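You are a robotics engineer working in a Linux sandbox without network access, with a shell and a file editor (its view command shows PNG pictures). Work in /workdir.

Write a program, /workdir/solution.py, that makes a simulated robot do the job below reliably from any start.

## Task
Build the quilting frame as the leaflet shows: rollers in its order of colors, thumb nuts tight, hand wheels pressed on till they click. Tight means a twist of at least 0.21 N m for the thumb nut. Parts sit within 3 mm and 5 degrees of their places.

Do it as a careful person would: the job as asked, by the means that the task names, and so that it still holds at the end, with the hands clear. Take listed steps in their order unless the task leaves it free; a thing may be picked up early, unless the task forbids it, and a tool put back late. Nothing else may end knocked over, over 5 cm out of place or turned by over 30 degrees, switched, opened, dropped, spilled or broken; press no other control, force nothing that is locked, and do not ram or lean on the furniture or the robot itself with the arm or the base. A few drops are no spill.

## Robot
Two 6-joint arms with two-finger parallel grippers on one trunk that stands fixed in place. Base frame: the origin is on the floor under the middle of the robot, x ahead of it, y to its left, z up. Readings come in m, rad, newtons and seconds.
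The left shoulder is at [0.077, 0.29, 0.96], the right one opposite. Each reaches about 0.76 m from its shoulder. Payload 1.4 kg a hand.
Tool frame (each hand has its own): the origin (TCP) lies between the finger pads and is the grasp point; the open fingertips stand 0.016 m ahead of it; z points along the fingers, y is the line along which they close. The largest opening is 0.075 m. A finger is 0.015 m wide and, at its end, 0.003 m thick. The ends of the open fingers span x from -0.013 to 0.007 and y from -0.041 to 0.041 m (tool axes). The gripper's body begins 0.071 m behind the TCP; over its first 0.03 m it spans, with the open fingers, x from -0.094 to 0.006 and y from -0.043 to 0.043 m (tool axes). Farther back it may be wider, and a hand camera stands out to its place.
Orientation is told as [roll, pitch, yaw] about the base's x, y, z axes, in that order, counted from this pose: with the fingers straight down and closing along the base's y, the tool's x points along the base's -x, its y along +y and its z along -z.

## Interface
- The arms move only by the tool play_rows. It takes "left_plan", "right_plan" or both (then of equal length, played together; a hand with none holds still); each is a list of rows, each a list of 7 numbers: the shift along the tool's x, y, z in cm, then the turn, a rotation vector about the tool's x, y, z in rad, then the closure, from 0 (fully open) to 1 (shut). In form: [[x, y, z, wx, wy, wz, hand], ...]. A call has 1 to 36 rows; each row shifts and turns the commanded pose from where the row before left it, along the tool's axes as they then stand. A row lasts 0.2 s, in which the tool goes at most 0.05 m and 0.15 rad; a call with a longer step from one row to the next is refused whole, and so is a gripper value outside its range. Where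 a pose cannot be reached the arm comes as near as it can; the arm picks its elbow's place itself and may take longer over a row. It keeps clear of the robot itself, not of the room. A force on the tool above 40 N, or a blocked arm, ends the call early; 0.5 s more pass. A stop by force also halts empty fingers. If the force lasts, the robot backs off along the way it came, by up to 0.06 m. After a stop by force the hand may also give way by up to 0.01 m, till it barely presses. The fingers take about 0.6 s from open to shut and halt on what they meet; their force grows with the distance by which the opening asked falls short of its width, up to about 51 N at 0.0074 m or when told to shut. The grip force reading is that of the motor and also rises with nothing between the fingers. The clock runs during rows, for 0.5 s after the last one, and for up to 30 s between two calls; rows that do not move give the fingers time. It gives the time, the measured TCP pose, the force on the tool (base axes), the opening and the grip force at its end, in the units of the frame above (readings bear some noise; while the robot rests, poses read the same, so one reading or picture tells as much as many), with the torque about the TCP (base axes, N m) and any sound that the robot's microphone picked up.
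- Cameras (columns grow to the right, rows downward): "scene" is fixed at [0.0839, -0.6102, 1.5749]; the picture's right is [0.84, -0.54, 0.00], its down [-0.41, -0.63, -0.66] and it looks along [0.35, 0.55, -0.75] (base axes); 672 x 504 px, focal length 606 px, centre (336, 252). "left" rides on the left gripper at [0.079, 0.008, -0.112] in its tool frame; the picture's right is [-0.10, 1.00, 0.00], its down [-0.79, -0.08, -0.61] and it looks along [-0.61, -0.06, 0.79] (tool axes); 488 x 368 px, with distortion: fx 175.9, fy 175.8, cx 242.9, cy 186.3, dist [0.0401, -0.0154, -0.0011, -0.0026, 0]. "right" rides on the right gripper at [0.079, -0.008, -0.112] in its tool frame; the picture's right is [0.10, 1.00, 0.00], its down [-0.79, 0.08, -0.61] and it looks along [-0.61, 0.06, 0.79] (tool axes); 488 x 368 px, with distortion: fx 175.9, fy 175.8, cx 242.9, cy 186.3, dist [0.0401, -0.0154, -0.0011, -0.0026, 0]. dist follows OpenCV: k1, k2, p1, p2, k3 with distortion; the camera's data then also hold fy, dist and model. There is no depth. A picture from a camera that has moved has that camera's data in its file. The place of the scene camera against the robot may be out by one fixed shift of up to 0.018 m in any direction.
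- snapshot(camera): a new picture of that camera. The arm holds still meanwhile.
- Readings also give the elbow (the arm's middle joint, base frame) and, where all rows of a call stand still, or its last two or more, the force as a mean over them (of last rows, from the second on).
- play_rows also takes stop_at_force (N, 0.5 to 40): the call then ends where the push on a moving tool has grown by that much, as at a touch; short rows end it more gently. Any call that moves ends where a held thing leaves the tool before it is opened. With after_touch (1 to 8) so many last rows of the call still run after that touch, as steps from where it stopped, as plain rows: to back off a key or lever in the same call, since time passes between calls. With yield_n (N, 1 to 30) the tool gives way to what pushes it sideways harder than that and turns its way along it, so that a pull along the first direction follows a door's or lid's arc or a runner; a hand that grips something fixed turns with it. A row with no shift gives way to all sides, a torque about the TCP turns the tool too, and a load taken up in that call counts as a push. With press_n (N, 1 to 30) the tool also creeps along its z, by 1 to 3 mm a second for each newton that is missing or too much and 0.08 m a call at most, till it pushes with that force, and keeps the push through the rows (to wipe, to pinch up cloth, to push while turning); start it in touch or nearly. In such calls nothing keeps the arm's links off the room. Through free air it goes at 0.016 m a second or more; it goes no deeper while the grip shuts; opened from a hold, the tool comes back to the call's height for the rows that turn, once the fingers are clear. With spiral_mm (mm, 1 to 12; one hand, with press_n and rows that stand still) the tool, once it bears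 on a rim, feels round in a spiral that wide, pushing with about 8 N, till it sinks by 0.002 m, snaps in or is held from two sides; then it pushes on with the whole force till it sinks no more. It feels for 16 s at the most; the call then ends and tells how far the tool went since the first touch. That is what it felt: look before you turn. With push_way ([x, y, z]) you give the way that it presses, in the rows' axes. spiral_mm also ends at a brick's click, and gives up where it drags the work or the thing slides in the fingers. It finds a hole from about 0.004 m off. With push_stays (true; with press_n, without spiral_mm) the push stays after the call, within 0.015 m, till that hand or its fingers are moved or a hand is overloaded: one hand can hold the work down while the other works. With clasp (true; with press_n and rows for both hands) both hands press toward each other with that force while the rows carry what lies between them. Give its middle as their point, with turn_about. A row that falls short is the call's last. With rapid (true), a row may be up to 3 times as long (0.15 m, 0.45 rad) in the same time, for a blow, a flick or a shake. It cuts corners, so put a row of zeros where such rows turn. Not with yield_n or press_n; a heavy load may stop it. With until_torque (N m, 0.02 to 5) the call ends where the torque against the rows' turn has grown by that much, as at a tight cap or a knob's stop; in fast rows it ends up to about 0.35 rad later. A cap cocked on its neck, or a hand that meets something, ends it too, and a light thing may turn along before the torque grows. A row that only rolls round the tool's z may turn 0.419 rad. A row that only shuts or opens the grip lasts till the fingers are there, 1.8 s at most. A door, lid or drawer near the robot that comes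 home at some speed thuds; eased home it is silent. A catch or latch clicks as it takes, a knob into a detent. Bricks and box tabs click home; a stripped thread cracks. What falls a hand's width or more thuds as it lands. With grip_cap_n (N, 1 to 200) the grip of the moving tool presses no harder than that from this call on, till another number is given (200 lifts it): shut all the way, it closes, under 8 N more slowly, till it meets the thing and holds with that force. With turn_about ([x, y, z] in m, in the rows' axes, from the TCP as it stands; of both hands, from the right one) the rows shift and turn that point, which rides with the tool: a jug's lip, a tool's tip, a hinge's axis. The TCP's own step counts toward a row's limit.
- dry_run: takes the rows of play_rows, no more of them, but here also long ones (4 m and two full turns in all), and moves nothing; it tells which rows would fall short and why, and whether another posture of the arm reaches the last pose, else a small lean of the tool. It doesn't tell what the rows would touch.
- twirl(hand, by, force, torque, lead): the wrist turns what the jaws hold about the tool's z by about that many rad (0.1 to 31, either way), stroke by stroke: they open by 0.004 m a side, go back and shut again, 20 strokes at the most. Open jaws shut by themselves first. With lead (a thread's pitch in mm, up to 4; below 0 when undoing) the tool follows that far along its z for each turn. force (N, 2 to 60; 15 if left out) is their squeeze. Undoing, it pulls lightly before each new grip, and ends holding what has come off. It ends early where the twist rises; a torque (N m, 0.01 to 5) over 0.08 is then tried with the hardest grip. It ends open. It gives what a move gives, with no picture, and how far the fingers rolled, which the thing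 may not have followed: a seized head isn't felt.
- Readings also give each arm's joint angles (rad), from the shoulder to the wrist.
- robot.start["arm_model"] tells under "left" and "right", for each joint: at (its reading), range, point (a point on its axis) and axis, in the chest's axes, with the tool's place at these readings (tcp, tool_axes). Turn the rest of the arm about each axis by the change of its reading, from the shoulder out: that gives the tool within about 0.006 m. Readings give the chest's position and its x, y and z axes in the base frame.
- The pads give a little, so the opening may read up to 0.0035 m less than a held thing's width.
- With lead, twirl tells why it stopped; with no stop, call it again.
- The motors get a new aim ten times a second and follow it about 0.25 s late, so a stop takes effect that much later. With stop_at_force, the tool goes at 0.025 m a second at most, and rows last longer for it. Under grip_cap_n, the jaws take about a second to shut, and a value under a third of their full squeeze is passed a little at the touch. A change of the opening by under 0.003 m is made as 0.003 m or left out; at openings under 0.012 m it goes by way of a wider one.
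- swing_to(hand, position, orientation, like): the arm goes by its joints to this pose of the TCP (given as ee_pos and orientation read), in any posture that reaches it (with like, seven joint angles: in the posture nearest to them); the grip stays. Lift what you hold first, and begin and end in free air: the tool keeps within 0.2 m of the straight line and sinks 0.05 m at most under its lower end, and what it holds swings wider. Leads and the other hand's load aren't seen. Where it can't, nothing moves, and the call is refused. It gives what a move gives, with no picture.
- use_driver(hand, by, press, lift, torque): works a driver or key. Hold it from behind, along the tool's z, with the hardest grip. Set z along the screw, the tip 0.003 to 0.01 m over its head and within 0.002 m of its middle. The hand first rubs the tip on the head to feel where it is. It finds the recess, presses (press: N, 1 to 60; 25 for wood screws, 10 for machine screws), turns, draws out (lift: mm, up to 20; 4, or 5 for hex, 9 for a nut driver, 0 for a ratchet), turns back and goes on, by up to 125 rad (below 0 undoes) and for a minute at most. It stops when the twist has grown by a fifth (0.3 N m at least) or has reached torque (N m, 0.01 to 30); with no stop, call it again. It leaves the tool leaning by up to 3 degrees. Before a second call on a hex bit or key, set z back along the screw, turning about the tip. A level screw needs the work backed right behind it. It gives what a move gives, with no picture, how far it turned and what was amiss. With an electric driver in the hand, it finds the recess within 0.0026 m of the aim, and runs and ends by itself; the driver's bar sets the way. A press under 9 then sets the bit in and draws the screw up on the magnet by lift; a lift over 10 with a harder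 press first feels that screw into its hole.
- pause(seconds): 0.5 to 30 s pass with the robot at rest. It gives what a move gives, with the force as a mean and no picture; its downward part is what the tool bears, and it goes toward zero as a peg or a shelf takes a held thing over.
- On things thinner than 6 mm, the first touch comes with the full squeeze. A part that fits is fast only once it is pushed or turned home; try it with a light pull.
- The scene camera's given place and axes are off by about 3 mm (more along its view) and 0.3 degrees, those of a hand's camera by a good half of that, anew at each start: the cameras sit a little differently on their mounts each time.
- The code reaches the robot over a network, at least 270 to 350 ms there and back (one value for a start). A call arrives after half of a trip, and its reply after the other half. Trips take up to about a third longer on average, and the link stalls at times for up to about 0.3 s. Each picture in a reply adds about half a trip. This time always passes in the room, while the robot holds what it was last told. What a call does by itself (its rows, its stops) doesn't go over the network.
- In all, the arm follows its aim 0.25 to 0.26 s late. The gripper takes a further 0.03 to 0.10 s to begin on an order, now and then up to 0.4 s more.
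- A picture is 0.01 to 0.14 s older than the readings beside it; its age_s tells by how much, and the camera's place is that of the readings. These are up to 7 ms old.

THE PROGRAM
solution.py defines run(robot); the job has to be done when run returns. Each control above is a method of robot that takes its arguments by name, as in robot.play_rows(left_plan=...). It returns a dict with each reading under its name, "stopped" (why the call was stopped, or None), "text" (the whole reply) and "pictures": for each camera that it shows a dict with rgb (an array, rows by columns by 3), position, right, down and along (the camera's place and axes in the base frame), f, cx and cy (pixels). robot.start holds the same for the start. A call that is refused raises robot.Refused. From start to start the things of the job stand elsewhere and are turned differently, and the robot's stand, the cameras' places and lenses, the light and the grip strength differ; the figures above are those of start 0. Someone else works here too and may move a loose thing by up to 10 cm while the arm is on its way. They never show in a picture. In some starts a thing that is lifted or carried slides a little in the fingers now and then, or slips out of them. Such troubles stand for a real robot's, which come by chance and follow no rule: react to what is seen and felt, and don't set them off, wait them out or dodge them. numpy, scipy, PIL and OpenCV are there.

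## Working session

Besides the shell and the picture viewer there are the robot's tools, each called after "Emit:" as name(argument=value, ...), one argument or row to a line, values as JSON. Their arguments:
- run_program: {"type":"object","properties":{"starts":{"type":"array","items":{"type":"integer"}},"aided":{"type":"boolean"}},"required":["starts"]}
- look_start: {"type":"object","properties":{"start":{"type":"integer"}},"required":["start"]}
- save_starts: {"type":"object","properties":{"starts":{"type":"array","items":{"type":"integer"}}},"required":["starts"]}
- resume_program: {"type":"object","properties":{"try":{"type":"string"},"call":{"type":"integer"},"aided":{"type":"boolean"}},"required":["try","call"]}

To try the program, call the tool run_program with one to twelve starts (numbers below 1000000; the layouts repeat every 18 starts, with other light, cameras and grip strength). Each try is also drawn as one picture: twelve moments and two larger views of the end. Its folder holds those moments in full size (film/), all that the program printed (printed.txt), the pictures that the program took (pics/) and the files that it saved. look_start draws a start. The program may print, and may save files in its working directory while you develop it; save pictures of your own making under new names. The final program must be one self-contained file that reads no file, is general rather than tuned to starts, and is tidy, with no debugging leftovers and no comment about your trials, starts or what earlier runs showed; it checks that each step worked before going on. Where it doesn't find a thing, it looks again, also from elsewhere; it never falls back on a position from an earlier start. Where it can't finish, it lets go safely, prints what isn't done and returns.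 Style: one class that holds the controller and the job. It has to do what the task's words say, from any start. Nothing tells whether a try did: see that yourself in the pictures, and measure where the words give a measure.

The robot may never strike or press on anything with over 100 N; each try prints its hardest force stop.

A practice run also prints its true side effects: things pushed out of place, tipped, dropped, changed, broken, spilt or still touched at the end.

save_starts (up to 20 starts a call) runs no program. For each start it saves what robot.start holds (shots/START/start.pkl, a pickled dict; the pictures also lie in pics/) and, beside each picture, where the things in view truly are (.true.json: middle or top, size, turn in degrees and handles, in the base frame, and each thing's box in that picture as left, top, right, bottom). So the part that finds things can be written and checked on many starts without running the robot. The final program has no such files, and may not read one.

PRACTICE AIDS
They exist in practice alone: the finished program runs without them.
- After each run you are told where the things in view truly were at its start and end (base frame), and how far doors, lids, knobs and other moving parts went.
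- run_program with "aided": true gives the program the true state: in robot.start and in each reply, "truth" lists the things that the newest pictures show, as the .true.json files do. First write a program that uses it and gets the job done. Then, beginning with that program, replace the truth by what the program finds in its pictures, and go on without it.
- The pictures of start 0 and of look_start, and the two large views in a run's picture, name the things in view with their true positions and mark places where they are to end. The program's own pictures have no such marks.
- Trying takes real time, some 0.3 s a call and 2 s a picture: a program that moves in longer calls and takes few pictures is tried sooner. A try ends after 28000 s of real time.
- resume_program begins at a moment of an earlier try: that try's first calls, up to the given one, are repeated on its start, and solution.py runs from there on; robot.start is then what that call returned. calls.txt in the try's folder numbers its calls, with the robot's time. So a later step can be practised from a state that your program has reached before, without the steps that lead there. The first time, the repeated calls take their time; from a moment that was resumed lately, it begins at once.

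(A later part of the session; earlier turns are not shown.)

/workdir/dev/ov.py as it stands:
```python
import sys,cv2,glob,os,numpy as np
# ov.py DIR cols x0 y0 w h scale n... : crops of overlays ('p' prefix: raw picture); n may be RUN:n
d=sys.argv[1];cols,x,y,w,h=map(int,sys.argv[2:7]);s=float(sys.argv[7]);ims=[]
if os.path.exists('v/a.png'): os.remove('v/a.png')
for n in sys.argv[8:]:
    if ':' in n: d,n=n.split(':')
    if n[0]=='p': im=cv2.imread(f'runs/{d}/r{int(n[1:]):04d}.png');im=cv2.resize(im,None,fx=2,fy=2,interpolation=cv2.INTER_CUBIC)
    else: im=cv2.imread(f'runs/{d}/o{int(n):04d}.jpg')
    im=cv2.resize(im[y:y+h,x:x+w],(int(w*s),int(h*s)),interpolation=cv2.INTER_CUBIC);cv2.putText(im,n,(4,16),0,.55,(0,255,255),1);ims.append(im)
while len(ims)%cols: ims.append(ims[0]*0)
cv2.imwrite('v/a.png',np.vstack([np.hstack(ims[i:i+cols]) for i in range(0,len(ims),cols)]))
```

```bash
cd /workdir; cat dev/harness.py | head -150; cat dev/f.sh dev/lg.sh dev/tr.py; cat dev/layouts.txt
```

```text
# ================= dev harness
import pickle, time, json, os, sys
np.set_printoptions(precision=3, suppress=True, linewidth=200, legacy="1.25")
U = np.array([1e3]*3+[180/np.pi]*3)
LOG = open('log.txt', 'w')
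def log(*a): print(*a, file=LOG, flush=True)
KIND = {'frame base':'base','side cheek':'cheek','cap rail':'rail','washer':'washer','hand wheel':'wheel','thumb nut':'nut'}
def true_pose(t):
    k = KIND.get(t['name'], t['name'].split()[0]); c = t['centre']
    T = shift(c[0], c[1], t['foot_top_z'][0]) @ turn(Z, (t['yaw']+90)*DEG)
    if k in COLORS: T = shift(*c) @ turn(Z, (t['yaw']+90)*DEG) @ shift(.0065, 0, 0)
    return k, T
class Proxy:
    def __init__(s, r, n=0): s.r = r; s.n = n; s.start = r.start; s.Refused = r.Refused; s.truth = r.start.get('truth'); s.rec = []
    def __getattr__(s, name):
        f = getattr(s.r, name)
        def call(**kw):
            s.n += 1; r = f(**kw)
            if r.get('truth'): s.truth = r['truth']
            s.rec.append((s.n, name, kw, {k: v for k, v in r.items() if k != 'pictures'}))
            extra = {k: v for k, v in r.items() if 'sound' in k or 'heard' in k}
            if r.get('stopped') or extra: log('   !!', s.n, name, r.get('stopped'), extra)
            return r
        return call
class Dev(Builder):
    save_views = True
    def __getstate__(s): return {k: v for k, v in vars(s).items() if k not in ('robot', 'fetch', 'loose')}
    def say(s, *a): log(f'[{s.robot.n} t={s.reply.get("t",0):.0f} w={time.time()-T0:.0f}]', *a)
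    def checkpoint(s, name):
        s.say('CHECKPOINT', name); st = s.__getstate__(); st.pop('views', 0); st['reply'] = {k: v for k, v in s.reply.items() if k != 'pictures'}
        pickle.dump((s.robot.n, st), open(f'ck_{name}.pkl', 'wb'))
    def note(s, r):
        super().note(r)
        if s.robot.rec: s.robot.rec[-1][3]['plant'] = {n: (posture(a.foot, a.command), a.angles, levers(a.foot, a.angles, s.reading(a)[:3,3], np.array(r[n+'_ft_force']), np.array(r[n+'_wrist_torque']))) for n, a in s.arms.items()}
    def find_again(s, t):
        s.checkpoint('lost%d' % s.robot.n); super().find_again(t); s.say('FIND', t.kind, 'lost' if t.lost else (t.T[:3,3], t.T[2,:3]), ['%.2f/%.2f' % (o.match, o.merit) for o in s.offers[:4]]); s.compare(t)
    def close_up(s, f): s.say('CLOSEUP'); super().close_up(f); s.say('CLOSED'); s.compare(s.base)
    def slide_frame(s, T):
        s.say('SLIDE', (T[:2,3], round(heading(T)/DEG)), sorted([round(m, 2) for m, _ in getattr(s, 'options', [])])[-1:]); super().slide_frame(T); s.compare(s.base)
    def set_down(s, arm, T, R): s.say('SETDOWN', T[:3,3], T[2,:3], R[2,:3]); super().set_down(arm, T, R)
    def drag(s, t):
        s.say('DRAG', t.kind, s.pose(t)[:3,3]); s.checkpoint('drag%d' % s.robot.n); s.compare(t); r = super().drag(t); s.say('DRAGGED', r, s.pose(t)[:3,3]); s.compare(t); return r
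    def plan_strokes(s, seat, bodies=None):
        p = super().plan_strokes(seat, bodies)
        if sys._getframe(1).f_code.co_name != 'tighten': return p
        s.say('STROKES', p.arm.name, 'span %.0f tilt %.0f' % ((p.begin-p.end)/DEG, np.arccos(-p.grasp.pose[2,2])/DEG)); return p
    def stroke(s, nut, plan, drag):
        s.compare(s.base); return super().stroke(nut, plan, drag)
    def feel_in(s, arm, way):
        super().feel_in(arm, way); s.say('FEEL', (inv(s.pose(s.base)) @ s.pose(arm.held))[:3,3]*1e3, [v for k, v in s.reply.items() if 'first touch' in k])
    def install(s, f):
        super().install(f); s.checkpoint('k%d' % sum(g.done for st in s.stages for g in st))
    def survey(s):
        super().survey(); s.say('lost', [t.kind for t in s.things if t.lost]); s.checkpoint('survey')
    def put(s, f):
        s.say('PUT', f.kind, f.seat[:3,3]); super().put(f); s.say('SEATED', f.kind, 'out %.1f match %.2f shown %.0f paint %.2f' % (s.seated[0]*1e3, *s.seated[1:])); s.compare(f.thing)
    def snap(s, arm=None):
        v = super().snap(arm); v.n = s.robot.n; v.truth = s.robot.truth; return v
    def absorb(s, view, *a):
        A = s.pose(view.camera); held = [(a.held, a.held.T) for a in s.arms.values() if a.held]
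        super().absorb(view, *a)
        s.say('look', view.n, view.arm.name if view.arm else 'scene', 'jump', gap(view.T, A)*U, ' '.join('%s%.0f/%.0f' % (t.kind[:2], t.match*10, t.shown) for t in s.things if not t.lost and t.shown > 3),
              *['held moved %s' % (gap(t.T, T)*U) for t, T in held])
        if s.save_views:
            k = 2; im = cv2.resize(view.rgb[..., ::-1].astype(np.uint8), None, fx=k, fy=k, interpolation=cv2.INTER_CUBIC)
            for e, r in view.edges:
                for p, x in zip((e.pixels+.5)*k-.5, np.abs(r)):
                    if abs(p).max() < 5000: cv2.circle(im, tuple(np.rint(p*8).astype(int)), 6, (0,255,0) if x < .5 else (0,255,255) if x < 1 else (0,0,255), -1, cv2.LINE_AA, 3)
            cv2.imwrite(f'o{view.n:04d}.jpg', im[::-1, ::-1] if view.arm else im, [1, 88])
    def steer(s, arm, T, **o):
        r = super().steer(arm, T, **o)
        s.say('  steer', arm.name[0], 'err', (gap(s.pose(arm.tool), T)*U).round(1), 'F', s.reply[arm.name+'_ft_force'], 'z %.1f' % ((s.pose(arm.tool)[2,3]-TABLE)*1e3))
        return r
    def take(s, thing, plan):
        s.say('TAKE', thing.kind, s.pose(thing)[:3,3], plan.arm.name, 'merit %.2f' % plan.merit, plan.grasp.pose[:3,3]*1e3, 'w %.0f tilt %.0f' % (plan.grasp.width*1e3, np.arccos(-(s.pose(thing) @ plan.start @ plan.grasp.pose)[2,2])/DEG))
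        super().take(thing, plan); s.compare(thing)
    def release(s, arm, *a):
        t = arm.held; s.compare(t); super().release(arm, *a)
    def set_jaws(s, openings, **o):
        super().set_jaws(openings, **o)
        s.say('  jaws', [(a.name[0], round(w, 4), a.opening, s.reply[a.name+'_gripper_force']) for a, w in openings])
    def compare(s, thing):
        c = [true_pose(t) + (t,) for t in s.robot.truth or []]; c = [x for x in c if x[0] == thing.kind]
        if c:
            P = s.pose(thing); _, T, t = min(c, key=lambda x: norm(x[1][:3,3]-P[:3,3]))
            s.say('  truth', thing.kind, 'belief-true', ((P[:3,3]-T[:3,3])*1e3).round(1), 'yaw %.1f' % (heading(P)/DEG), *[v for k, v in t.items() if k not in ('box','size','name')])
T0 = time.time()
_print = print
def print(*a, **k):
    if 'file' in k: return _print(*a, **k)
    log('PRINT', *a); _print(*a)
def upgrade(b):
    if len(b.stages) != 6: b.stages = make_stages([f.kind for f in b.stages[1]])
    for st, new in zip(b.stages, make_stages([f.kind for f in b.stages[1]])):
        for f, g in zip(st, new): vars(f).update({k: v for k, v in vars(g).items() if k not in ('thing', 'done')})
    for a in b.arms.values(): vars(a).setdefault('grasp', None)
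    for t in b.things: vars(t).setdefault('origin', t.T)
    vars(b).setdefault('halt', ''); b.table.fence[0].paint = PAINT['robot']
def begin(robot, ck=None):
    if ck:
        n, st = pickle.load(open(ck, 'rb')); b = Dev.__new__(Dev); vars(b).update(st); b.robot = Proxy(robot, n)
        for a in b.arms.values(): vars(a).setdefault('trips', 5); vars(a).setdefault('way_out', None); vars(b).setdefault('heard', '')
        vars(b.table).setdefault('backdrop', [box((b.table.near, b.table.near + 0.5), both(1), (-0.03, 0), 'table'), b.table.fence[-1]]); upgrade(b)
        return b
    return Dev(Proxy(robot))
def run(robot):
    import traceback
    def miss(f):
        st = pickle.load(open(f, 'rb'))[1]; s = robot.start
        if 'left_ee_pos' in s: return sum(norm(np.subtract(s[n + '_ee_pos'], st['reply'][n + '_ee_pos'])) for n in ARMS)
        return min([norm((links(a.foot, a.angles)[-1] @ a.mount)[:3, 3] - s['pictures'][n]['position']) for n, a in st['arms'].items() if n in s['pictures']] + [0.002])
    ck = min(CK, key=miss) if CK else None; log('CK', ck)
    b = begin(robot, ck)
    try: script(b)
    except Exception: log(traceback.format_exc()); print(traceback.format_exc()[-500:])
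    finally: pickle.dump(b.robot.rec, open('rec.pkl', 'wb'))
#!/bin/bash
# f.sh RUN pattern after [nth] [width]: compact log from the nth match of pattern on
n=$(grep -nE "$2" /workdir/runs/$1/log.txt | sed -n ${4:-1}p | cut -d: -f1); b=${6:-0}
sed -n "$((n-b)),$((n+$3))p" /workdir/runs/$1/log.txt | sed -E 's/ jump \[[^]]*\].*(held moved)/ \1/; s/ t=[0-9]+ w=[0-9]+//; s/ +/ /g' | cut -c1-${5:-150}
#!/bin/bash
# lg.sh RUN [from] [count]: compact log
sed -E 's/ jump \[[^]]*\].*(held moved)/ \1/; s/ t=[0-9]+ w=[0-9]+//; s/ +/ /g' /workdir/runs/$1/log.txt | grep -v 'jump' | awk -v a=${2:-0} '{n=$1; gsub(/[^0-9]/,"",n); if ($1=="!!") n=$2; if (n=="" || n+0>=a) print}' | cut -c1-${4:-210} | head -${3:-100}
import sys,pickle
# tr.py RUN name n...
rec=pickle.load(open(f'/workdir/runs/{sys.argv[1]}/rec.pkl','rb'))
for n,name,kw,r in rec:
    if str(n) in sys.argv[3:]:
        for t in r.get('truth') or []:
            if any(s in t['name'] for s in sys.argv[2].split(',')): print(n,{k:v for k,v in t.items() if k not in('box',)})
028_start54 028_start55 028_start56 028_start57 028_start58 028_start59 028_start60 027_start43 028_start62 027_start45 028_start64 x83 028_start66 024_start13 024_start14 027_start51 027_start52 027_start53
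```

```bash
cd /workdir; for r in 85 86 88 89 93 95; do echo == $r; grep -E "PUT wheel|PRINT|press [0-9]|SLIDE" runs/030_start$r/log.txt | awk '/PUT wheel/{f=1} f' | sed -E 's/ t=[0-9]+ w=[0-9]+//; s/ +/ /g' | cut -c1-60 | awk '{printf "%s | ", $0} END {print ""}' | sed -E 's/ \[ ?-?[0-9. -]+\]?[^|]*\|/ |/g' | cut -c1-1500; done
```

```text
== 85
[1025] PUT wheel | PRINT The wheel catches on its way in. | | | | | | | | | | | | | | PRINT The quilting frame is built. | 
== 86
[1151] PUT wheel | PRINT The wheel catches on its way in. | | | | | | | | | | | | | | | | PRINT The quilting frame is built. | 
== 88
[1078] PUT wheel | PRINT The wheel catches on its way in. | | | | | | | | | | | PRINT Mishap: the fingers do not get down beside the wheel. | | | | | | | | | | | | | PRINT Mishap: the wheel does not click. | | | | | | | | | | | | | PRINT Mishap: the wheel does not click. | | | | | | | | | | | | | PRINT Mishap: the wheel does not click. | | | | | | | | | | | | | PRINT Mishap: the wheel does not click. | | | | | | | | | | | | | PRINT Mishap: the wheel does not click. | | | | | | | | | | | | | PRINT Mishap: the wheel does not click. | PRINT Giving up: the wheel does not click. | PRINT Not done: wheel, wheel. | 
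== 89
[997] PUT wheel | PRINT The wheel catches on its way in. | | | | | | | | | | | | | PRINT The wheel catches on its way in. | | | | PRINT The quilting frame is built. | 
== 93
[981] PUT wheel | | | | | | | | | | | | PRINT Mishap: the wheel does not click. | | | | | | | | | | | | | PRINT Mishap: the wheel does not click. | | | | | | | | | | | | | PRINT Mishap: the wheel does not click. | | PRINT The wheel catches on its way in. | | | | | | | | | | | | PRINT Mishap: the wheel does not click. | | | | | | | | | | | | | PRINT Mishap: the wheel does not click. | | | | | | | | | | | | | PRINT Mishap: the wheel does not click. | | | | | | | | | | | | | PRINT Mishap: the wheel does not click. | PRINT Giving up: the wheel does not click. | PRINT Not done: wheel, wheel, wheel. | 
== 95
[1040] PUT wheel | PRINT The wheel catches on its way in. | | | | | | | | | | | | PRINT Mishap: the wheel does not click. | | PRINT Mishap: an arm did not get through: stopped in row 9 ( | | | | | | | | | PRINT The wheel catches on its way in. | | | | | PRINT The wheel catches on its way in. | | | | | | | | PRINT The quilting frame is built. | 
```

```bash
cd /workdir; dev/f.sh 030_start93 "PUT wheel" 75 1 200
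```

```text
[981] PUT wheel [ 0.058 -0.111 0.067]
[981] TAKE wheel [0.432 0.259 0.74 ] right merit 0.44 [-7.778 0. 19.263] w 31 tilt 45
[984] look 984 right jump [-1.061 -0.514 -0.459 -0.115 0.073 0.049] cr7/217 st7/76 wh8/25 wh7/27 wh6/38
[986] steer r err [-0. 0.9 0.7 0.1 -0.2 -0. ] F [-6.0, -9.1, 1.0] z 39.1
[987] look 987 right jump [-0.103 -0.896 0.543 -0.018 0.029 -0.073] cr7/226 st8/98 wh9/14 wh7/23 wh7/40
[988] steer r err [-0.6 -0.8 -0.5 -0.2 -0.2 -0. ] F [1.7, 1.3, 0.8] z 28.4
[989] steer r err [-0. 0.6 1.2 -0. -0.3 0. ] F [2.6, 2.7, 0.6] z 20.5
[990] jaws [('r', 0, 0.0306, 53.0)]
[992] look 992 right held moved [ 0.6 -0.002 0.462 -0.017 0.462 0.018]
[992] truth wheel belief-true [ 7.1 7.3 -2.1] yaw 79.5 [0.427, 0.255, 0.816] 28.0 0 [0.807, 0.825]
[996] look 996 left held moved [ 0.001 -0. 0.002 -0. 0.003 0. ]
[997] steer l err [0.8 2. 1.3 0. 0.1 0. ] F [3.9, 1.8, -3.1] z 82.2
[998] look 998 left held moved [0. 0. 0. 0. 0. 0.]
[999] steer l err [ 0.1 -0.3 0.2 0.1 0.1 -0. ] F [1.1, 0.9, 0.3] z 81.1
[1001] look 1001 right held moved [-2.383 0.027 -1.269 0.093 1.068 -0.097]
[1001] look 1001 right held moved [-2.515 0.075 -2.404 0.252 -1.391 -0.388]
[1001] look 1001 right held moved [-2.516 0.078 -2.411 0.263 -1.385 -0.403]
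[1001] HELD wheel [(13.5, array([-2.4, 0. , -1.3, 0.1, 1.1, -0.1])), (10.2, array([-2.5, 0.1, -2.4, 0.3, -1.4, -0.4])), (10.1, array([-2.5, 0.1, -2.4, 0.3, -1.4, -0.4]))]
[1001] look 1001 right held moved [-0.088 0.038 0.136 0.039 -0.017 -0.042]
[1002] steer r err [-1.4 0.1 -2.3 0.1 0.6 -0. ] F [-0.4, -0.2, 2.5] z 64.7
[1003] steer r err [ 1.9 -0.6 2.2 0. -0.3 -0.1] F [-1.1, 0.6, -2.1] z 69.2
[1004] look 1004 right held moved [0. 0. 0. 0. 0. 0.]
[1005] steer r err [-0.7 0.4 -0.2 0. 0.2 0.2] F [1.7, -0.6, -1.0] z 66.8
[1006] steer r err [ 0.5 -0.5 1.2 -0. -0.1 0.2] F [2.4, -1.6, -2.4] z 68.2
[1007] steer r err [ 0.2 -0. 0.6 -0.1 -0.1 0.2] F [0.2, -1.2, 0.2] z 67.6
[1008] steer r err [-0.1 -0. 0. -0. 0. 0.2] F [1.3, -0.3, 0.1] z 67.0
[1009] steer r err [-0.2 -0. -0. -0.1 0. 0.2] F [-0.5, -1.3, -0.6] z 67.0
[1010] steer r err [-0.5 -0.8 0. -0.1 0. 0.2] F [-2.0, -0.5, 0.5] z 67.1
[1011] steer r err [ 0.5 -0.7 0.7 -0.2 -0.2 0.1] F [-1.4, -0.7, -0.9] z 67.7
[1012] look 1012 right held moved [-0.087 0.025 -0.022 0.021 -0.312 -0.023]
[1013] steer r err [ 0.7 -1. -0.6 -0.3 0. -0.2] F [-0.7, 0.3, 2.9] z 66.4
[1014] look 1014 right held moved [ 0.033 0.027 0.033 0.012 -0.359 -0.013]
[1015] press 8 out -0.6 [-1.7, -6.0, 1.2] [-7.4, 7.5, 3.2] [ 1.1 0.7 0.7 -0.3 -0.3 -0.2] [ 0.2 -0.5 0.8 -0.1 0.2 -0.4]
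[1016] press 15 out -2.9 [-0.6, -11.4, 1.7] [4.0, 10.5, -0.6] [ 0.3 2.9 1.1 -0.2 -0.3 0.1] [-0.8 -2.1 1.2 -0.1 -0.1 -0.5]
[1017] press 21 out -4.1 [0.0, -14.6, 0.6] [1.7, 15.8, -0.2] [-0. 4.1 1.5 -0.2 -0.3 0.2] [-1.4 -3.9 1.2 -0.2 -0.2 -0.7]
[1018] press 27 out -5.6 [3.1, -17.1, -2.8] [1.6, 18.7, 0.7] [-0.6 5.6 1.8 -0.2 -0.3 0.4] [-1.9 -5.5 1.7 -0.2 -0.1 -0.9]
[1019] press 32 out -7.3 [-5.0, -20.5, 1.4] [1.4, 23.2, -0.3] [-1. 7.2 1.6 -0.2 -0.3 0.6] [-2.6 -7. 1.6 -0.2 -0.2 -1. ]
[1020] press 36 out -8.5 [0.0, -23.8, -1.2] [-5.8, 25.6, 1.9] [-1.4 8.4 1.7 -0.3 -0.4 0.7] [-2.4 -8. 1.4 -0.2 -0.3 -1.1]
[1021] press 40 out -9.5 [-3.1, -26.6, 2.5] [-4.9, 28.7, 3.1] [-1.4 9.4 0.9 -0.3 -0.3 0.7] [-2.8 -8.9 1.4 -0.1 -0.2 -1.4]
[1022] press 43 out -10.1 [-3.8, -28.8, 3.0] [-1.6, 29.4, -0.4] [-1.7 10.1 1.1 -0.3 -0.3 0.8] [-3.6 -9.6 1.6 -0.2 -0.3 -1.4]
[1023] press 46 out -10.7 [-5.8, -30.2, 2.3] [-4.4, 32.1, -0.3] [-1.9 10.7 0.9 -0.3 -0.3 0.8] [ -3.6 -10.6 1.5 -0.2 -0.3 -1.5]
[1024] press 49 out -11.6 [-9.9, -32.6, 3.0] [-4.4, 34.2, 2.5] [-1.9 11.5 1. -0.3 -0.3 0.9] [ -3.9 -11.2 1.7 -0.2 -0. -1.4]
[1025] press 52 out -12.2 [-4.7, -33.4, 0.8] [5.8, 35.8, -1.7] [-1.7 12.2 1.5 -0.2 -0.4 0.9] [ -4.3 -12.2 2. -0.1 0. -1.4]
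[1028] look 1028 right held moved [ 0.131 0.005 0.025 -0.002 0.603 0.002]
PRINT Mishap: the wheel does not click.
[1030] jaws [('l', 0.01, 0.01, 0.1)]
[1032] SETDOWN [ 0.561 -0.187 0.74 ] [0. 0. 1.] [0. 0. 1.]
[1034] look 1034 right held moved [-0.651 -0.008 -0.082 0.029 0.34 -0.032]
[1034] look 1034 right held moved [-1.325 0.013 -0.256 -0.003 -1.697 0.005]
[1034] look 1034 right held moved [-1.28 0.06 -0.229 -0.011 -1.118 0.019]
[1034] HELD wheel [(10.1, array([-0.7, -0. , -0.1, 0. , 0.3, -0. ])), (5.8, array([-1.3, 0. , -0.3, -0. , -1.7, 0. ])), (5.2, array([-1.3, 0.1, -0.2, -0. , -1.1, 0. ]))]
[1034] look 1034 right held moved [-0.115 -0.005 0.17 0.024 -0.054 -0.028]
[1035] steer r err [-1. -0.2 -0.8 0.1 0.4 -0. ] F [-1.1, -1.1, 3.3] z 30.5
[1036] steer r err [-0.9 -0.2 -0.8 0.1 0.4 -0. ] F [0.1, 0.3, 2.4] z 22.6
[1037] steer r err [-0.9 -0.4 0.3 0.1 0.3 -0. ] F [0.3, 0.3, 2.8] z 18.7
[1037] truth wheel belief-true [ 8.6 7.3 -1.6] yaw 9.2 [0.551, -0.195, 0.75] -44.0 1 [0.741, 0.759]
[1038] jaws [('r', 0.0406, 0.0406, 0.0)]
[1040] look 1040 right jump [-0.551 0.68 -0.285 0.042 -0.015 0.123] ba2/83 or8/27 bl2/12 ch7/129 ra7/75 wh5/17 wh7/40 nu9/17 nu5/8
[1045] look 1042 right jump [-1.013 1.537 0.859 0.137 0.134 0.321] ba6/24 or4/12 bl9/66 ch8/42 ra8/109 wh6/55 nu7/36 wa3/7
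[1045] look 1044 right jump [-0.245 0.105 0.296 0.007 0.018 0.123] ba5/100 or6/16 bl4/12 ch8/20 ch8/69 ra4/11 ra6/104 cr6/5 wh8/9 nu8/10 nu6/39 nu5/23 wa3/8 wa6/5
[1045] look 1045 scene jump [ 0.004 -0.05 0.05 0.001 0.003 0.002] ba8/130 or6/15 bl6/14 ch6/43 ch7/77 ra3/44 ra5/78 cr7/20 wh7/11 st7/24 wh8/13 wh9/14 nu8/13 nu8/8 nu8/17 nu9/4 wa7/3
[1045] CLOSELY wheel [ 0.56 -0.188 0.74 ] [-0. 0. 1.] 0.56 first 0.53 shown 79
[1045] PUT wheel [ 0.058 -0.111 0.067]
[1045] TAKE wheel [ 0.56 -0.188 0.74 ] right merit 0.86 [-3.762 0. 20.429] w 31 tilt 20
[1047] look 1047 right jump [-0.098 1.137 -0.546 0.032 0.081 0.12 ] ba7/120 or6/26 bl9/90 ch4/35 ch8/76 ra7/58 ra6/104 wh6/35 wh7/32 nu8/21 nu3/25 wa4/5 wa3/13
[1049] steer r err [-0.7 -0.5 -1. -0.1 0.3 0.1] F [-3.5, -0.6, 1.3] z 38.5
[1050] look 1050 right jump [-0.118 0.499 0.605 0.111 -0.071 0.01 ] ba4/97 or5/28 bl9/53 ch1/13 ch8/87 ra4/26 ra6/70 wh5/14 wh6/36 nu9/17 wa7/6
[1051] steer r err [ 0.2 -0.6 0.3 0.1 -0. -0.2] F [-0.8, -0.7, 2.1] z 30.3
[1052] steer r err [ 0.1 -0.6 0.6 0.1 -0. -0.3] F [-1.6, -1.4, 2.7] z 21.1
[1053] jaws [('r', 0, 0.0304, 52.9)]
[1055] look 1055 right held moved [-0.219 0.025 0.459 0.143 0.878 -0.053]
[1055] truth wheel belief-true [8.2 5.3 0.6] yaw 9.6 [0.551, -0.194, 0.814] -44.0 0 [0.805, 0.823]
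[1058] look 1058 left held moved [ 0.007 -0. 0.006 -0.002 0.001 0.001]
[1059] steer l err [ 0.6 1.6 1.6 -0.3 0.1 0. ] F [-1.9, 1.0, -0.2] z 82.4
[1060] look 1060 left held moved [ 0.001 0. -0. 0. -0.001 -0. ]
[1061] steer l err [ 0.8 1.2 1. -0.1 -0.1 0.2] F [-3.3, 0.3, 1.3] z 81.8
```

```bash
cd /workdir; for f in runs/0{26,27,28,29,30}_start*/log.txt; do n=$(grep -c "press [0-9]" $f); [ $n -gt 0 ] && { echo "$f"; grep -E "press [0-9]|snap|PRINT.*click" $f | sed -E 's/ t=[0-9]+ w=[0-9]+//; s/ +/ /g' | awk '/!!/{s=1; next} /press/{ if (s) {print "   CLICK", $0; s=0}; last=$0} /PRINT/{print "   none ", last}' | cut -c1-170 | head -5; }; done
```

```text
runs/026_start0/log.txt
   CLICK [1117] press 26 out -7.5 [-5.9, -18.5, 1.5] [5.6, 20.3, -3.3] [-4. 7.2 -1.3 -0. 0.4 0.7] [-2.9 -5.1 -0. -0.1 -0.1 -0.9]
   CLICK [1270] press 33 out -7.5 [2.4, -24.4, -1.8] [-0.2, 28.0, -0.4] [-2.4 7.3 -0.6 -0. 0.2 0.5] [-2.3 -4. -0.3 -0. 0.1 -0.5]
   CLICK [1436] press 17 out -2.2 [-2.3, -15.5, -2.2] [-4.9, 15.4, -2.0] [-2.5 1.9 0.2 -0.1 -0. 0.6] [-0.3 -0.7 -2.2 0.2 0.7 0.1]
runs/029_start73/log.txt
   CLICK [1027] press 27 out -6.3 [-0.9, -18.7, -1.2] [3.6, 18.9, -1.9] [-1.9 6.4 -0.6 -0. -0.2 0.5] [-2.7 -5. 0. -0.1 -0.1 -0.8]
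   CLICK [1089] press 32 out -6.1 [-4.6, -23.5, -0.2] [1.6, 21.4, 0.1] [-1.9 6.1 0.3 -0.1 -0.1 0.8] [-3.3 -6.3 0.1 -0.1 -0.4 -0.9]
   CLICK [1151] press 27 out -3.7 [-3.3, -17.5, 0.3] [0.2, 17.6, 1.0] [-2.1 3.8 0.3 0.1 0.3 0.5] [-3.3 -3.7 -0.4 -0.1 0.1 -0.7]
runs/029_start74/log.txt
   CLICK [1033] press 32 out -8.6 [-9.3, -22.4, 4.3] [5.5, 22.1, -2.7] [-1.6 8.7 -0.1 -0.1 -0.6 1.1] [-3.8 -7.2 -1.2 0. -0. -1.5]
   none  [1097] press 43 out 5.4 [-4.9, -12.3, 1.2] [-0.6, 10.4, -0.2] [ 1.8 -5.4 0.8 -0. -0.6 -0.6] [-1.7 -0.7 -2.2 0.2 0.1 -0.4]
   CLICK [1150] press 40 out -8.0 [-4.2, -25.5, 0.1] [-9.2, 21.9, 4.6] [-2.2 8. -0.1 0.1 0.1 0.9] [-2.2 -9.4 10.6 -2.3 0.2 -1.1]
   CLICK [1211] press 27 out -3.9 [-0.7, -18.7, -1.5] [-5.0, 20.2, 0.1] [-2.2 3.9 -0.8 0.2 0.2 0.8] [-3.3 -3.2 -1.2 -0.2 0.4 -0.6]
runs/029_start75/log.txt
   CLICK [1033] press 32 out -8.5 [-4.4, -20.0, 1.4] [5.0, 21.3, -1.2] [-1.7 8.5 -0.2 -0.1 -0.2 0.6] [-2.8 -8. -0.3 -0.3 0. -0.8]
   CLICK [1100] press 32 out -6.2 [-5.8, -24.3, 3.5] [0.9, 20.7, 0.5] [-1.8 6.2 -1.3 -0.1 0.2 0.6] [-3.7 -6.5 -1.4 -0.1 0.3 -0.9]
   CLICK [1164] press 21 out -3.0 [-2.5, -14.6, -0.4] [0.4, 16.7, -3.2] [-1.5 3.1 0.6 -0.1 -0.2 0.3] [-1.3 -1.8 -0. 0.1 0.2 -0.1]
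runs/029_start76/log.txt
   CLICK [1219] press 36 out -10.6 [-4.3, -25.3, 2.7] [0.2, 30.3, 0.7] [ 2.1 10.4 -2. 0.1 0.7 -0.2] [-0.6 -6.2 0.7 0.1 -0. -0.6]
   CLICK [1285] press 32 out -5.9 [0.4, -21.6, -4.1] [4.9, 24.5, -1.1] [ 0.1 5.9 -0.5 0.1 0.1 -0.5] [-3.8 -4.9 0.1 0. -0.1 -1.3]
   CLICK [1344] press 21 out -2.4 [-2.3, -15.9, -2.0] [-5.0, 17.6, 0.1] [-1. 2.5 -0.7 -0.1 0. 0.3] [-3.3 -2.2 0. -0.3 0.4 -0.7]
runs/029_start79/log.txt
   CLICK [1013] press 40 out -10.7 [3.6, -26.1, -2.5] [-4.5, 30.4, 0.8] [-2.4 10.6 -1.6 0.1 0.2 1. ] [-3.7 -9.2 0. 0. -0. -1.2]
   CLICK [1077] press 36 out -6.5 [1.5, -23.7, -0.2] [4.1, 24.3, -4.3] [-0.6 6.5 0.1 0.1 0.2 0.2] [-4.3 -7.1 0.3 -0. 0.2 -0.5]
   CLICK [1140] press 36 out -6.0 [-1.0, -22.1, 0.3] [-3.1, 25.8, -0.3] [-1.8 5.9 -0.1 -0.3 -0.2 0.3] [-2.4 -4.6 1.4 -0.1 -0. -0.9]
runs/029_start80/log.txt
   CLICK [1028] press 27 out -5.7 [-6.6, -19.1, 0.9] [0.1, 20.8, -0.2] [-2.3 5.8 0.1 0.1 0. 0.8] [-2.5 -5.3 1.6 -0.2 -0.4 -1. ]
   CLICK [1090] press 32 out -5.1 [-3.7, -22.4, 0.4] [-6.2, 16.3, 4.8] [-2. 5.2 0.5 -0.3 -0.7 1.1] [-0.4 -7.7 9.3 -2.2 -0.4 -1. ]
   CLICK [1151] press 27 out -3.0 [-3.3, -19.7, 0.5] [-0.1, 25.6, 2.0] [-1.7 3.1 1.2 0.3 0.2 0.5] [-1.9 -1.1 -0.5 -0.1 0.4 -0.3]
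runs/029_start81/log.txt
   CLICK [993] press 36 out -8.9 [0.1, -22.6, -2.8] [-4.1, 26.9, 1.6] [-2.4 8.9 -0.8 -0.1 0.3 0.5] [-3.2 -7.5 -0.4 -0. -0. -1.1]
   CLICK [1055] press 36 out -7.0 [-6.0, -25.3, 3.2] [-1.7, 27.8, 1.1] [-0.7 7. -0.8 -0.1 -0.1 0.4] [-3.5 -5.3 0.1 -0.2 0. -1. ]
   CLICK [1115] press 27 out -3.6 [1.6, -20.0, -0.5] [-2.1, 23.5, 0.0] [-0.7 3.7 1.5 0.2 -0.3 0.4] [-2.2 -2. -0.8 0.1 0.2 -0.7]
runs/029_start82/log.txt
   CLICK [1071] press 43 out -10.2 [-3.8, -27.0, 1.4] [4.6, 31.8, -2.0] [-2.3 10.3 -0.7 0.1 -0.4 0.6] [-4.3 -8.3 -0.5 -0.1 0.2 -1.2]
   CLICK [1134] press 32 out -5.5 [-6.0, -19.7, 2.5] [-3.0, 25.8, 2.5] [-1.8 5.5 1.2 0.1 -0.8 0.8] [-1.5 -4.1 1.4 -0.4 -0.2 -0.7]
   none  [1400] press 52 out -6.5 [-2.2, -3.5, 1.8] [0.7, 10.7, 0.6] [-2.5 6.1 20.8 5.9 -0.4 1.9] [-2.1 0. 0.5 -0.1 0.3 -0.7]
runs/030_start85/log.txt
   CLICK [1081] press 27 out -6.5 [0.3, -17.4, 0.1] [-6.9, 20.0, 0.5] [-0.1 6.5 -0.5 0.2 0.3 0.2] [-4. -5.9 -1.3 -0. 0.3 -0.9]
   CLICK [1141] press 21 out -4.8 [-1.1, -14.6, 1.6] [-4.2, 4.8, 4.9] [-0.7 4.8 0.2 -0.1 -0. 0.4] [ 0. -8.7 11.5 -2.3 -0.3 -1. ]
   CLICK [1201] press 27 out -2.7 [-2.2, -19.3, -3.4] [6.3, 23.4, -3.2] [-0.6 2.8 -0.3 -0.2 -0. 0.1] [-0.4 -2.3 -1.8 0.1 -0.3 -0.1]
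runs/030_start86/log.txt
   CLICK [1204] press 27 out -7.3 [1.9, -20.9, -1.7] [5.5, 20.7, -2.0] [-0.6 7.3 -0.6 -0.1 0.1 -0.1] [-2.5 -5.3 -0.2 0.1 -0. -0.6]
   CLICK [1265] press 32 out -5.6 [0.7, -24.5, -2.3] [-2.7, 23.5, 0.1] [-2.1 5.6 -1. -0.2 0.3 0.8] [-3.8 -5.9 0.8 0.1 -0.1 -1. ]
   CLICK [1326] press 27 out -3.2 [-3.7, -19.9, -0.3] [-2.8, 19.9, 0.4] [-0.9 3.2 -0.4 -0.2 -0. 0.4] [-2. -3.9 0.8 0. -0.1 -0.9]
runs/030_start88/log.txt
   CLICK [1139] press 46 out -12.7 [0.8, -31.9, -0.2] [-7.2, 34.8, 0.0] [-3.1 12.7 -0.3 0. 0.1 0.8] [ -5. -10.1 -2.3 0.1 0.5 -1.4]
   none  [1214] press 52 out -10.5 [-5.5, -35.3, 0.5] [-4.9, 39.5, 0.3] [-2.8 10.5 0.1 -0. 0.2 0.7] [-4.6 -8.9 0.1 0.2 0.2 -1.1]
   none  [1275] press 52 out -9.9 [-4.6, -34.7, 1.1] [1.1, 38.7, -0.5] [-3.6 9.9 0.1 -0.1 0. 1.1] [-6. -8.9 -1.1 -0. 0. -1.6]
   none  [1338] press 52 out -5.3 [-1.0, -11.1, 0.8] [0.3, 9.9, 0.0] [-2.2 5.2 0.1 0.1 -0.1 0.7] [-1.4 -2.9 0.3 -0.1 -0.1 -0.8]
   none  [1399] press 52 out -11.1 [2.5, -31.2, -2.4] [1.3, 39.3, 0.9] [-3.2 11.1 -0.3 -0.1 0.3 1.2] [-3.5 -9.2 1.4 -0.1 -0.1 -1. ]
runs/030_start89/log.txt
   CLICK [1055] press 36 out -9.5 [-3.8, -23.7, 0.3] [8.2, 26.6, -2.2] [-0. 9.5 0.5 -0.2 -0.4 0. ] [-4.2 -8.4 -0.5 0.2 0.2 -1.1]
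   CLICK [1119] press 27 out -4.5 [-3.0, -18.0, -0.9] [1.8, 19.3, -2.0] [-1.2 4.6 0.7 -0. -0.1 0.4] [-2.3 -4.5 1. -0.1 -0.1 -0.7]
   CLICK [1177] press 21 out -2.7 [-1.5, -15.5, -1.4] [-0.4, 16.8, -0.5] [ 0.4 2.7 -0.5 -0.4 -0.1 0.2] [ 0.2 -2.2 -0.7 0.1 -0.3 -0.1]
runs/030_start93/log.txt
   none  [1025] press 52 out -12.2 [-4.7, -33.4, 0.8] [5.8, 35.8, -1.7] [-1.7 12.2 1.5 -0.2 -0.4 0.9] [ -4.3 -12.2 2. -0.1 0. -1.4]
   none  [1088] press 52 out -12.3 [-1.1, -32.8, -0.7] [-0.5, 36.8, 0.6] [-3.3 12.2 -0.5 0.2 -0.1 0.9] [ -3.5 -11. 0.1 -0.2 0.2 -1.3]
   none  [1150] press 52 out -12.4 [-6.5, -35.1, 1.7] [2.4, 35.0, -0.8] [-3.1 12.3 0.2 0.2 0. 1.1] [ -3.5 -10.8 -0.5 -0.2 0.2 -1.4]
   none  [1213] press 52 out -13.7 [6.8, -34.8, -3.1] [-8.3, 38.0, 2.3] [-3.8 13.5 -0.4 -0.2 0.2 0.8] [ -2.9 -10.3 -0.9 -0.1 0.3 -1.1]
   none  [1273] press 52 out -14.0 [-5.3, -34.6, 2.8] [-1.7, 36.4, -0.4] [-3. 13.8 0. 0.1 -0.2 0.8] [ -3.6 -10.6 0.2 -0. 0.1 -1.3]
runs/030_start95/log.txt
   none  [1101] press 52 out -6.1 [-1.6, -12.0, 1.3] [-0.7, 9.4, 0.8] [-1. 6.1 -1.2 -0.1 0. 0.2] [-2. -4.2 0. -0. 0. -0.6]
   CLICK [1204] press 36 out -10.2 [-2.3, -23.9, 1.4] [-7.9, 27.6, 1.0] [-2.3 10.1 -1. -0.3 -0.1 0.9] [-1.9 -7.1 0.4 -0.1 -0.2 -1. ]
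   CLICK [1263] press 21 out -4.2 [-2.1, -16.1, 0.6] [-6.5, 17.9, 2.5] [-3. 4. -0.8 -0.1 0.3 0.7] [-1.6 -3.5 1.2 0. -0. -0.9]
   CLICK [1306] press 40 out -7.1 [-0.7, -27.1, 1.7] [-0.3, 27.3, -1.1] [-1.6 7. -1.3 -0.3 -0. 0.3] [-3.1 -5.6 0.3 -0.1 -0.1 -0.9]
```

```bash
cd /workdir; grep -E "PRINT|TAKE wheel|FIND|DRAG|SLIDE" runs/030_start84/log.txt | sed -E 's/ t=[0-9]+ w=[0-9]+//; s/ +/ /g' | cut -c1-140 | tail -24; dev/f.sh 030_start84 "do not get down" 2 1 170 16
```

```text
[84] SLIDE (array([ 0.532, -0.023]), -18) [0.72]
[201] SLIDE (array([ 0.502, -0.023]), -9) [0.61]
[430] SLIDE (array([ 0.517, -0.023]), 18) [1.19]
PRINT The nut catches on its way in.
[728] SLIDE (array([ 0.517, -0.103]), -24) [1.46]
[988] SLIDE (array([ 0.562, -0.003]), 1) [0.39]
[1010] TAKE wheel [0.551 0.342 0.74 ] left merit 0.96 [ 4.649 0. 20.459] w 31 tilt 25
PRINT Mishap: the wheel is no longer in its place.
[1028] FIND wheel (array([0.606, 0.367, 0.737]), array([-0.063, 0.012, 0.998])) ['0.73/1.06', '0.56/0.89', '0.56/0.81', '0.50/0.75']
[1028] TAKE wheel [0.659 0.348 0.74 ] left merit 0.88 [-5.5 0. 20.356] w 31 tilt 30
[1046] TAKE wheel [0.408 0.061 0.74 ] right merit 0.86 [-3.762 0. 20.429] w 31 tilt 20
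PRINT Mishap: the fingers do not get down beside the wheel.
[1055] TAKE wheel [0.408 0.06 0.74 ] right merit 0.86 [-3.762 0. 20.429] w 31 tilt 20
PRINT Mishap: the fingers do not get down beside the wheel.
[1063] TAKE wheel [0.408 0.06 0.74 ] right merit 0.86 [-3.762 0. 20.429] w 31 tilt 20
PRINT Mishap: the fingers do not get down beside the wheel.
[1071] TAKE wheel [0.408 0.059 0.74 ] right merit 0.86 [-3.762 0. 20.429] w 31 tilt 20
PRINT Mishap: the fingers do not get down beside the wheel.
[1079] TAKE wheel [0.408 0.06 0.74 ] right merit 0.86 [-3.762 0. 20.429] w 31 tilt 20
PRINT Mishap: the fingers do not get down beside the wheel.
[1087] TAKE wheel [0.408 0.059 0.74 ] right merit 0.86 [-3.762 0. 20.429] w 31 tilt 20
PRINT Mishap: the fingers do not get down beside the wheel.
PRINT Giving up: the fingers do not get down beside the wheel.
PRINT Not done: wheel, wheel, wheel.
[1040] look 1040 left held moved [-0.579 0.011 0.967 -0.013 -0.236 0.012]
[1040] look 1040 left held moved [-0.624 0.027 1.053 -0.023 -0.249 0.018]
[1040] HELD wheel [(6.8, array([-0.2, -0. , 0.2, -0. , -0. , 0. ])), (3.6, array([-0.6, 0. , 1. , -0. , -0.2, 0. ])), (4.0, array([-0.6, 0. , 1.1, -0. , -0.2, 0. ]))]
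[1040] look 1040 left held moved [-0.096 -0.003 0.155 0.001 -0.027 -0.001]
[1041] steer l err [-0.7 1.2 -1.1 0.1 0.3 -0.2] F [-2.2, 1.0, 1.9] z 30.8
[1042] steer l err [-1.3 -0.3 -0. 0.1 0.2 -0.5] F [1.1, 0.6, 2.2] z 24.0
[1043] steer l err [-0.9 -0.5 0.1 0.1 0.3 -0.5] F [0.2, 0.9, 2.4] z 19.1
[1043] truth wheel belief-true [ 1. -6.6 -0.8] yaw -40.5 [0.406, 0.066, 0.749] -43.0 2 [0.74, 0.759]
[1044] jaws [('l', 0.0406, 0.0406, 0.0)]
[1046] look 1046 left jump [ 0.393 0.916 -0.362 0.086 0.114 0.096] ba6/165 or9/30 bl6/9 ch8/16 ch5/86 ra7/4 ra5/36 cr8/156 wh8/16 wh7/37 nu8/13 nu4/13 wa5/4 wa7/8
[1046] TAKE wheel [0.408 0.061 0.74 ] right merit 0.86 [-3.762 0. 20.429] w 31 tilt 20
[1049] look 1049 right jump [-0.813 0.408 0.375 0.042 -0.039 -0.095] ba9/246 or9/109 bl9/51 ch0/23 ch5/43 ra5/23 cr8/36 wh8/97 wh8/11 wh7/31 nu9/19 nu7/16 wa6/4 wa5/4
[1051] steer r err [-0.3 -0.2 -0.6 -0.1 -0.2 0.1] F [-0.7, 0.5, 0.8] z 38.9
[1052] look 1052 right jump [-0.212 0.263 0.537 0.009 0.002 -0.002] ba7/253 or10/79 bl9/41 ch7/27 ra7/11 cr8/25 wh10/35 wh0/3 wh7/34 nu9/17 wa7/5
[1053] steer r err [-0.4 -0.2 1.8 -0.3 -0.1 0.2] F [-2.4, -2.8, 6.2] z 31.9
[1054] steer r err [ 0.1 -1.4 8.4 -0.7 -0.4 0.1] F [-11.4, -10.7, 18.2] z 28.9
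PRINT Mishap: the fingers do not get down beside the wheel.
[1055] PUT wheel [ 0.058 -0.111 0.067]
[1055] TAKE wheel [0.408 0.06 0.74 ] right merit 0.86 [-3.762 0. 20.429] w 31 tilt 20
```

```bash
cd /workdir; dev/f.sh 030_start88 "do not get down" 12 1 170 9
```

```text
[1161] truth wheel belief-true [-9.6 -2.8 -0.7] yaw -30.1 [0.405, 0.123, 0.749] -72.0 1 [0.74, 0.759]
[1162] jaws [('l', 0.0406, 0.0406, 0.0)]
[1164] look 1164 left jump [-0.386 -0.034 -0.444 0.079 0.084 -0.074] ba7/136 or9/19 bl10/10 ch5/56 ch7/36 ra5/18 ra3/19 cr9/206 wh10/10 wh7/39 nu8/13 nu9/6 nu10/7 wa6/5
[1164] TAKE wheel [0.394 0.12 0.74 ] right merit 0.81 [-4.649 0. 20.459] w 31 tilt 25
[1167] look 1167 right jump [-0.591 0.233 0.342 0.028 0.047 0.027] ba8/246 or8/103 bl9/17 ch7/16 ch7/79 ra7/76 ra3/9 cr7/136 wh10/31 st9/103 wh7/33 wh9/39 nu8/15 nu8/12 n
[1169] steer r err [-0.5 1. -0.5 0.3 0. -0. ] F [-1.5, -1.3, 1.6] z 39.0
[1170] look 1170 right jump [ 0.023 0.391 1.044 0.06 -0.002 -0.019] ba6/234 or8/100 bl10/16 ch9/10 ch8/52 ra6/16 cr8/117 wh9/27 st9/93 wh6/38 wh8/46 nu9/16 wa7/3
[1171] steer r err [ 0.6 0.3 -0.3 0.4 -0.1 -0.2] F [-1.7, -3.2, 1.4] z 29.8
[1172] steer r err [ 4.3 -0.9 6.2 -0.3 -1.1 -1.1] F [-7.5, -5.0, 8.3] z 26.7
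PRINT Mishap: the fingers do not get down beside the wheel.
[1173] PUT wheel [ 0. -0.111 0.067]
[1173] TAKE wheel [0.394 0.12 0.74 ] right merit 0.80 [-4.649 0. 20.459] w 31 tilt 25
[1175] look 1175 right jump [-0.351 -0.298 -1.291 -0.075 0.174 -0.007] ba7/239 or8/97 bl9/16 ch8/14 ch7/82 ra6/77 ra5/11 cr8/134 wh10/29 st9/98 wh7/34 wh8/42 nu6/13 nu8/1
[1177] steer r err [ 1.2 0.8 1. 0.1 -0.5 -0.3] F [0.9, 0.7, 1.5] z 40.5
[1178] look 1178 right jump [-0.334 0.15 1.361 0.107 -0.045 0.029] ba6/236 or8/97 bl9/15 ch7/13 ch8/53 ra7/18 ra4/4 cr8/127 wh10/27 st9/92 wh7/36 wh8/46 nu9/17 wa7/3
[1179] steer r err [-0. 0.8 0.2 0.1 -0.2 -0.1] F [-1.8, -3.3, 1.9] z 30.2
[1180] steer r err [ 2.1 -0.2 5.5 -0.4 -1. -0.3] F [-7.3, -6.6, 8.6] z 26.0
[1181] jaws [('r', 0, 0.0284, 59.8)]
[1183] look 1183 right held moved [ 1.096 0.018 0.665 0.072 -0.035 -0.037]
[1183] truth wheel belief-true [-10.9 -4. 1.5] yaw -0.9 [0.404, 0.118, 0.81] -69.0 1 [0.801, 0.82]
[1187] look 1187 left held moved [ 0.002 0. 0.001 0. -0. -0. ]
[1188] steer l err [ 1.4 1.6 1.8 0. -0.4 0.2] F [1.8, 0.5, -0.3] z 81.7
```

```bash
cd /workdir; ls runs/030_start84/ | grep -v '^o' | head -40 | tr '\n' ' '; cat dev/off.py; python3 dev/ov.py 030_start84 2 0 0 976 736 0.6 1049 1052; ls runs/030_start84/film | head -20
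```

```text
calls.txt ck_k1.pkl ck_k10.pkl ck_k11.pkl ck_k12.pkl ck_k13.pkl ck_k14.pkl ck_k15.pkl ck_k2.pkl ck_k3.pkl ck_k4.pkl ck_k5.pkl ck_k6.pkl ck_k7.pkl ck_k8.pkl ck_k9.pkl ck_lost1017.pkl ck_survey.pkl film film.png log.txt pics printed.txt rec.pkl solution.py import os,sys,glob
os.chdir('/workdir/v')
src=''.join(open(f).read() for f in sorted(glob.glob('/workdir/src/[a-y]_*.py')))+open('/workdir/dev/harness.py').read()
exec(compile(src,'all','exec'))
os.chdir('/workdir')
def load(ck):
    n,st=pickle.load(open(ck,'rb'));b=Dev.__new__(Dev);vars(b).update(st);b.robot=Bag(n=n,truth=None);upgrade(b);return b
00_0s.png
01_98s.png
02_152s.png
03_300s.png
04_454s.png
05_755s.png
06_949s.png
07_1298s.png
08_1611s.png
09_2212s.png
10_2525s.png
11_2726s.png
```

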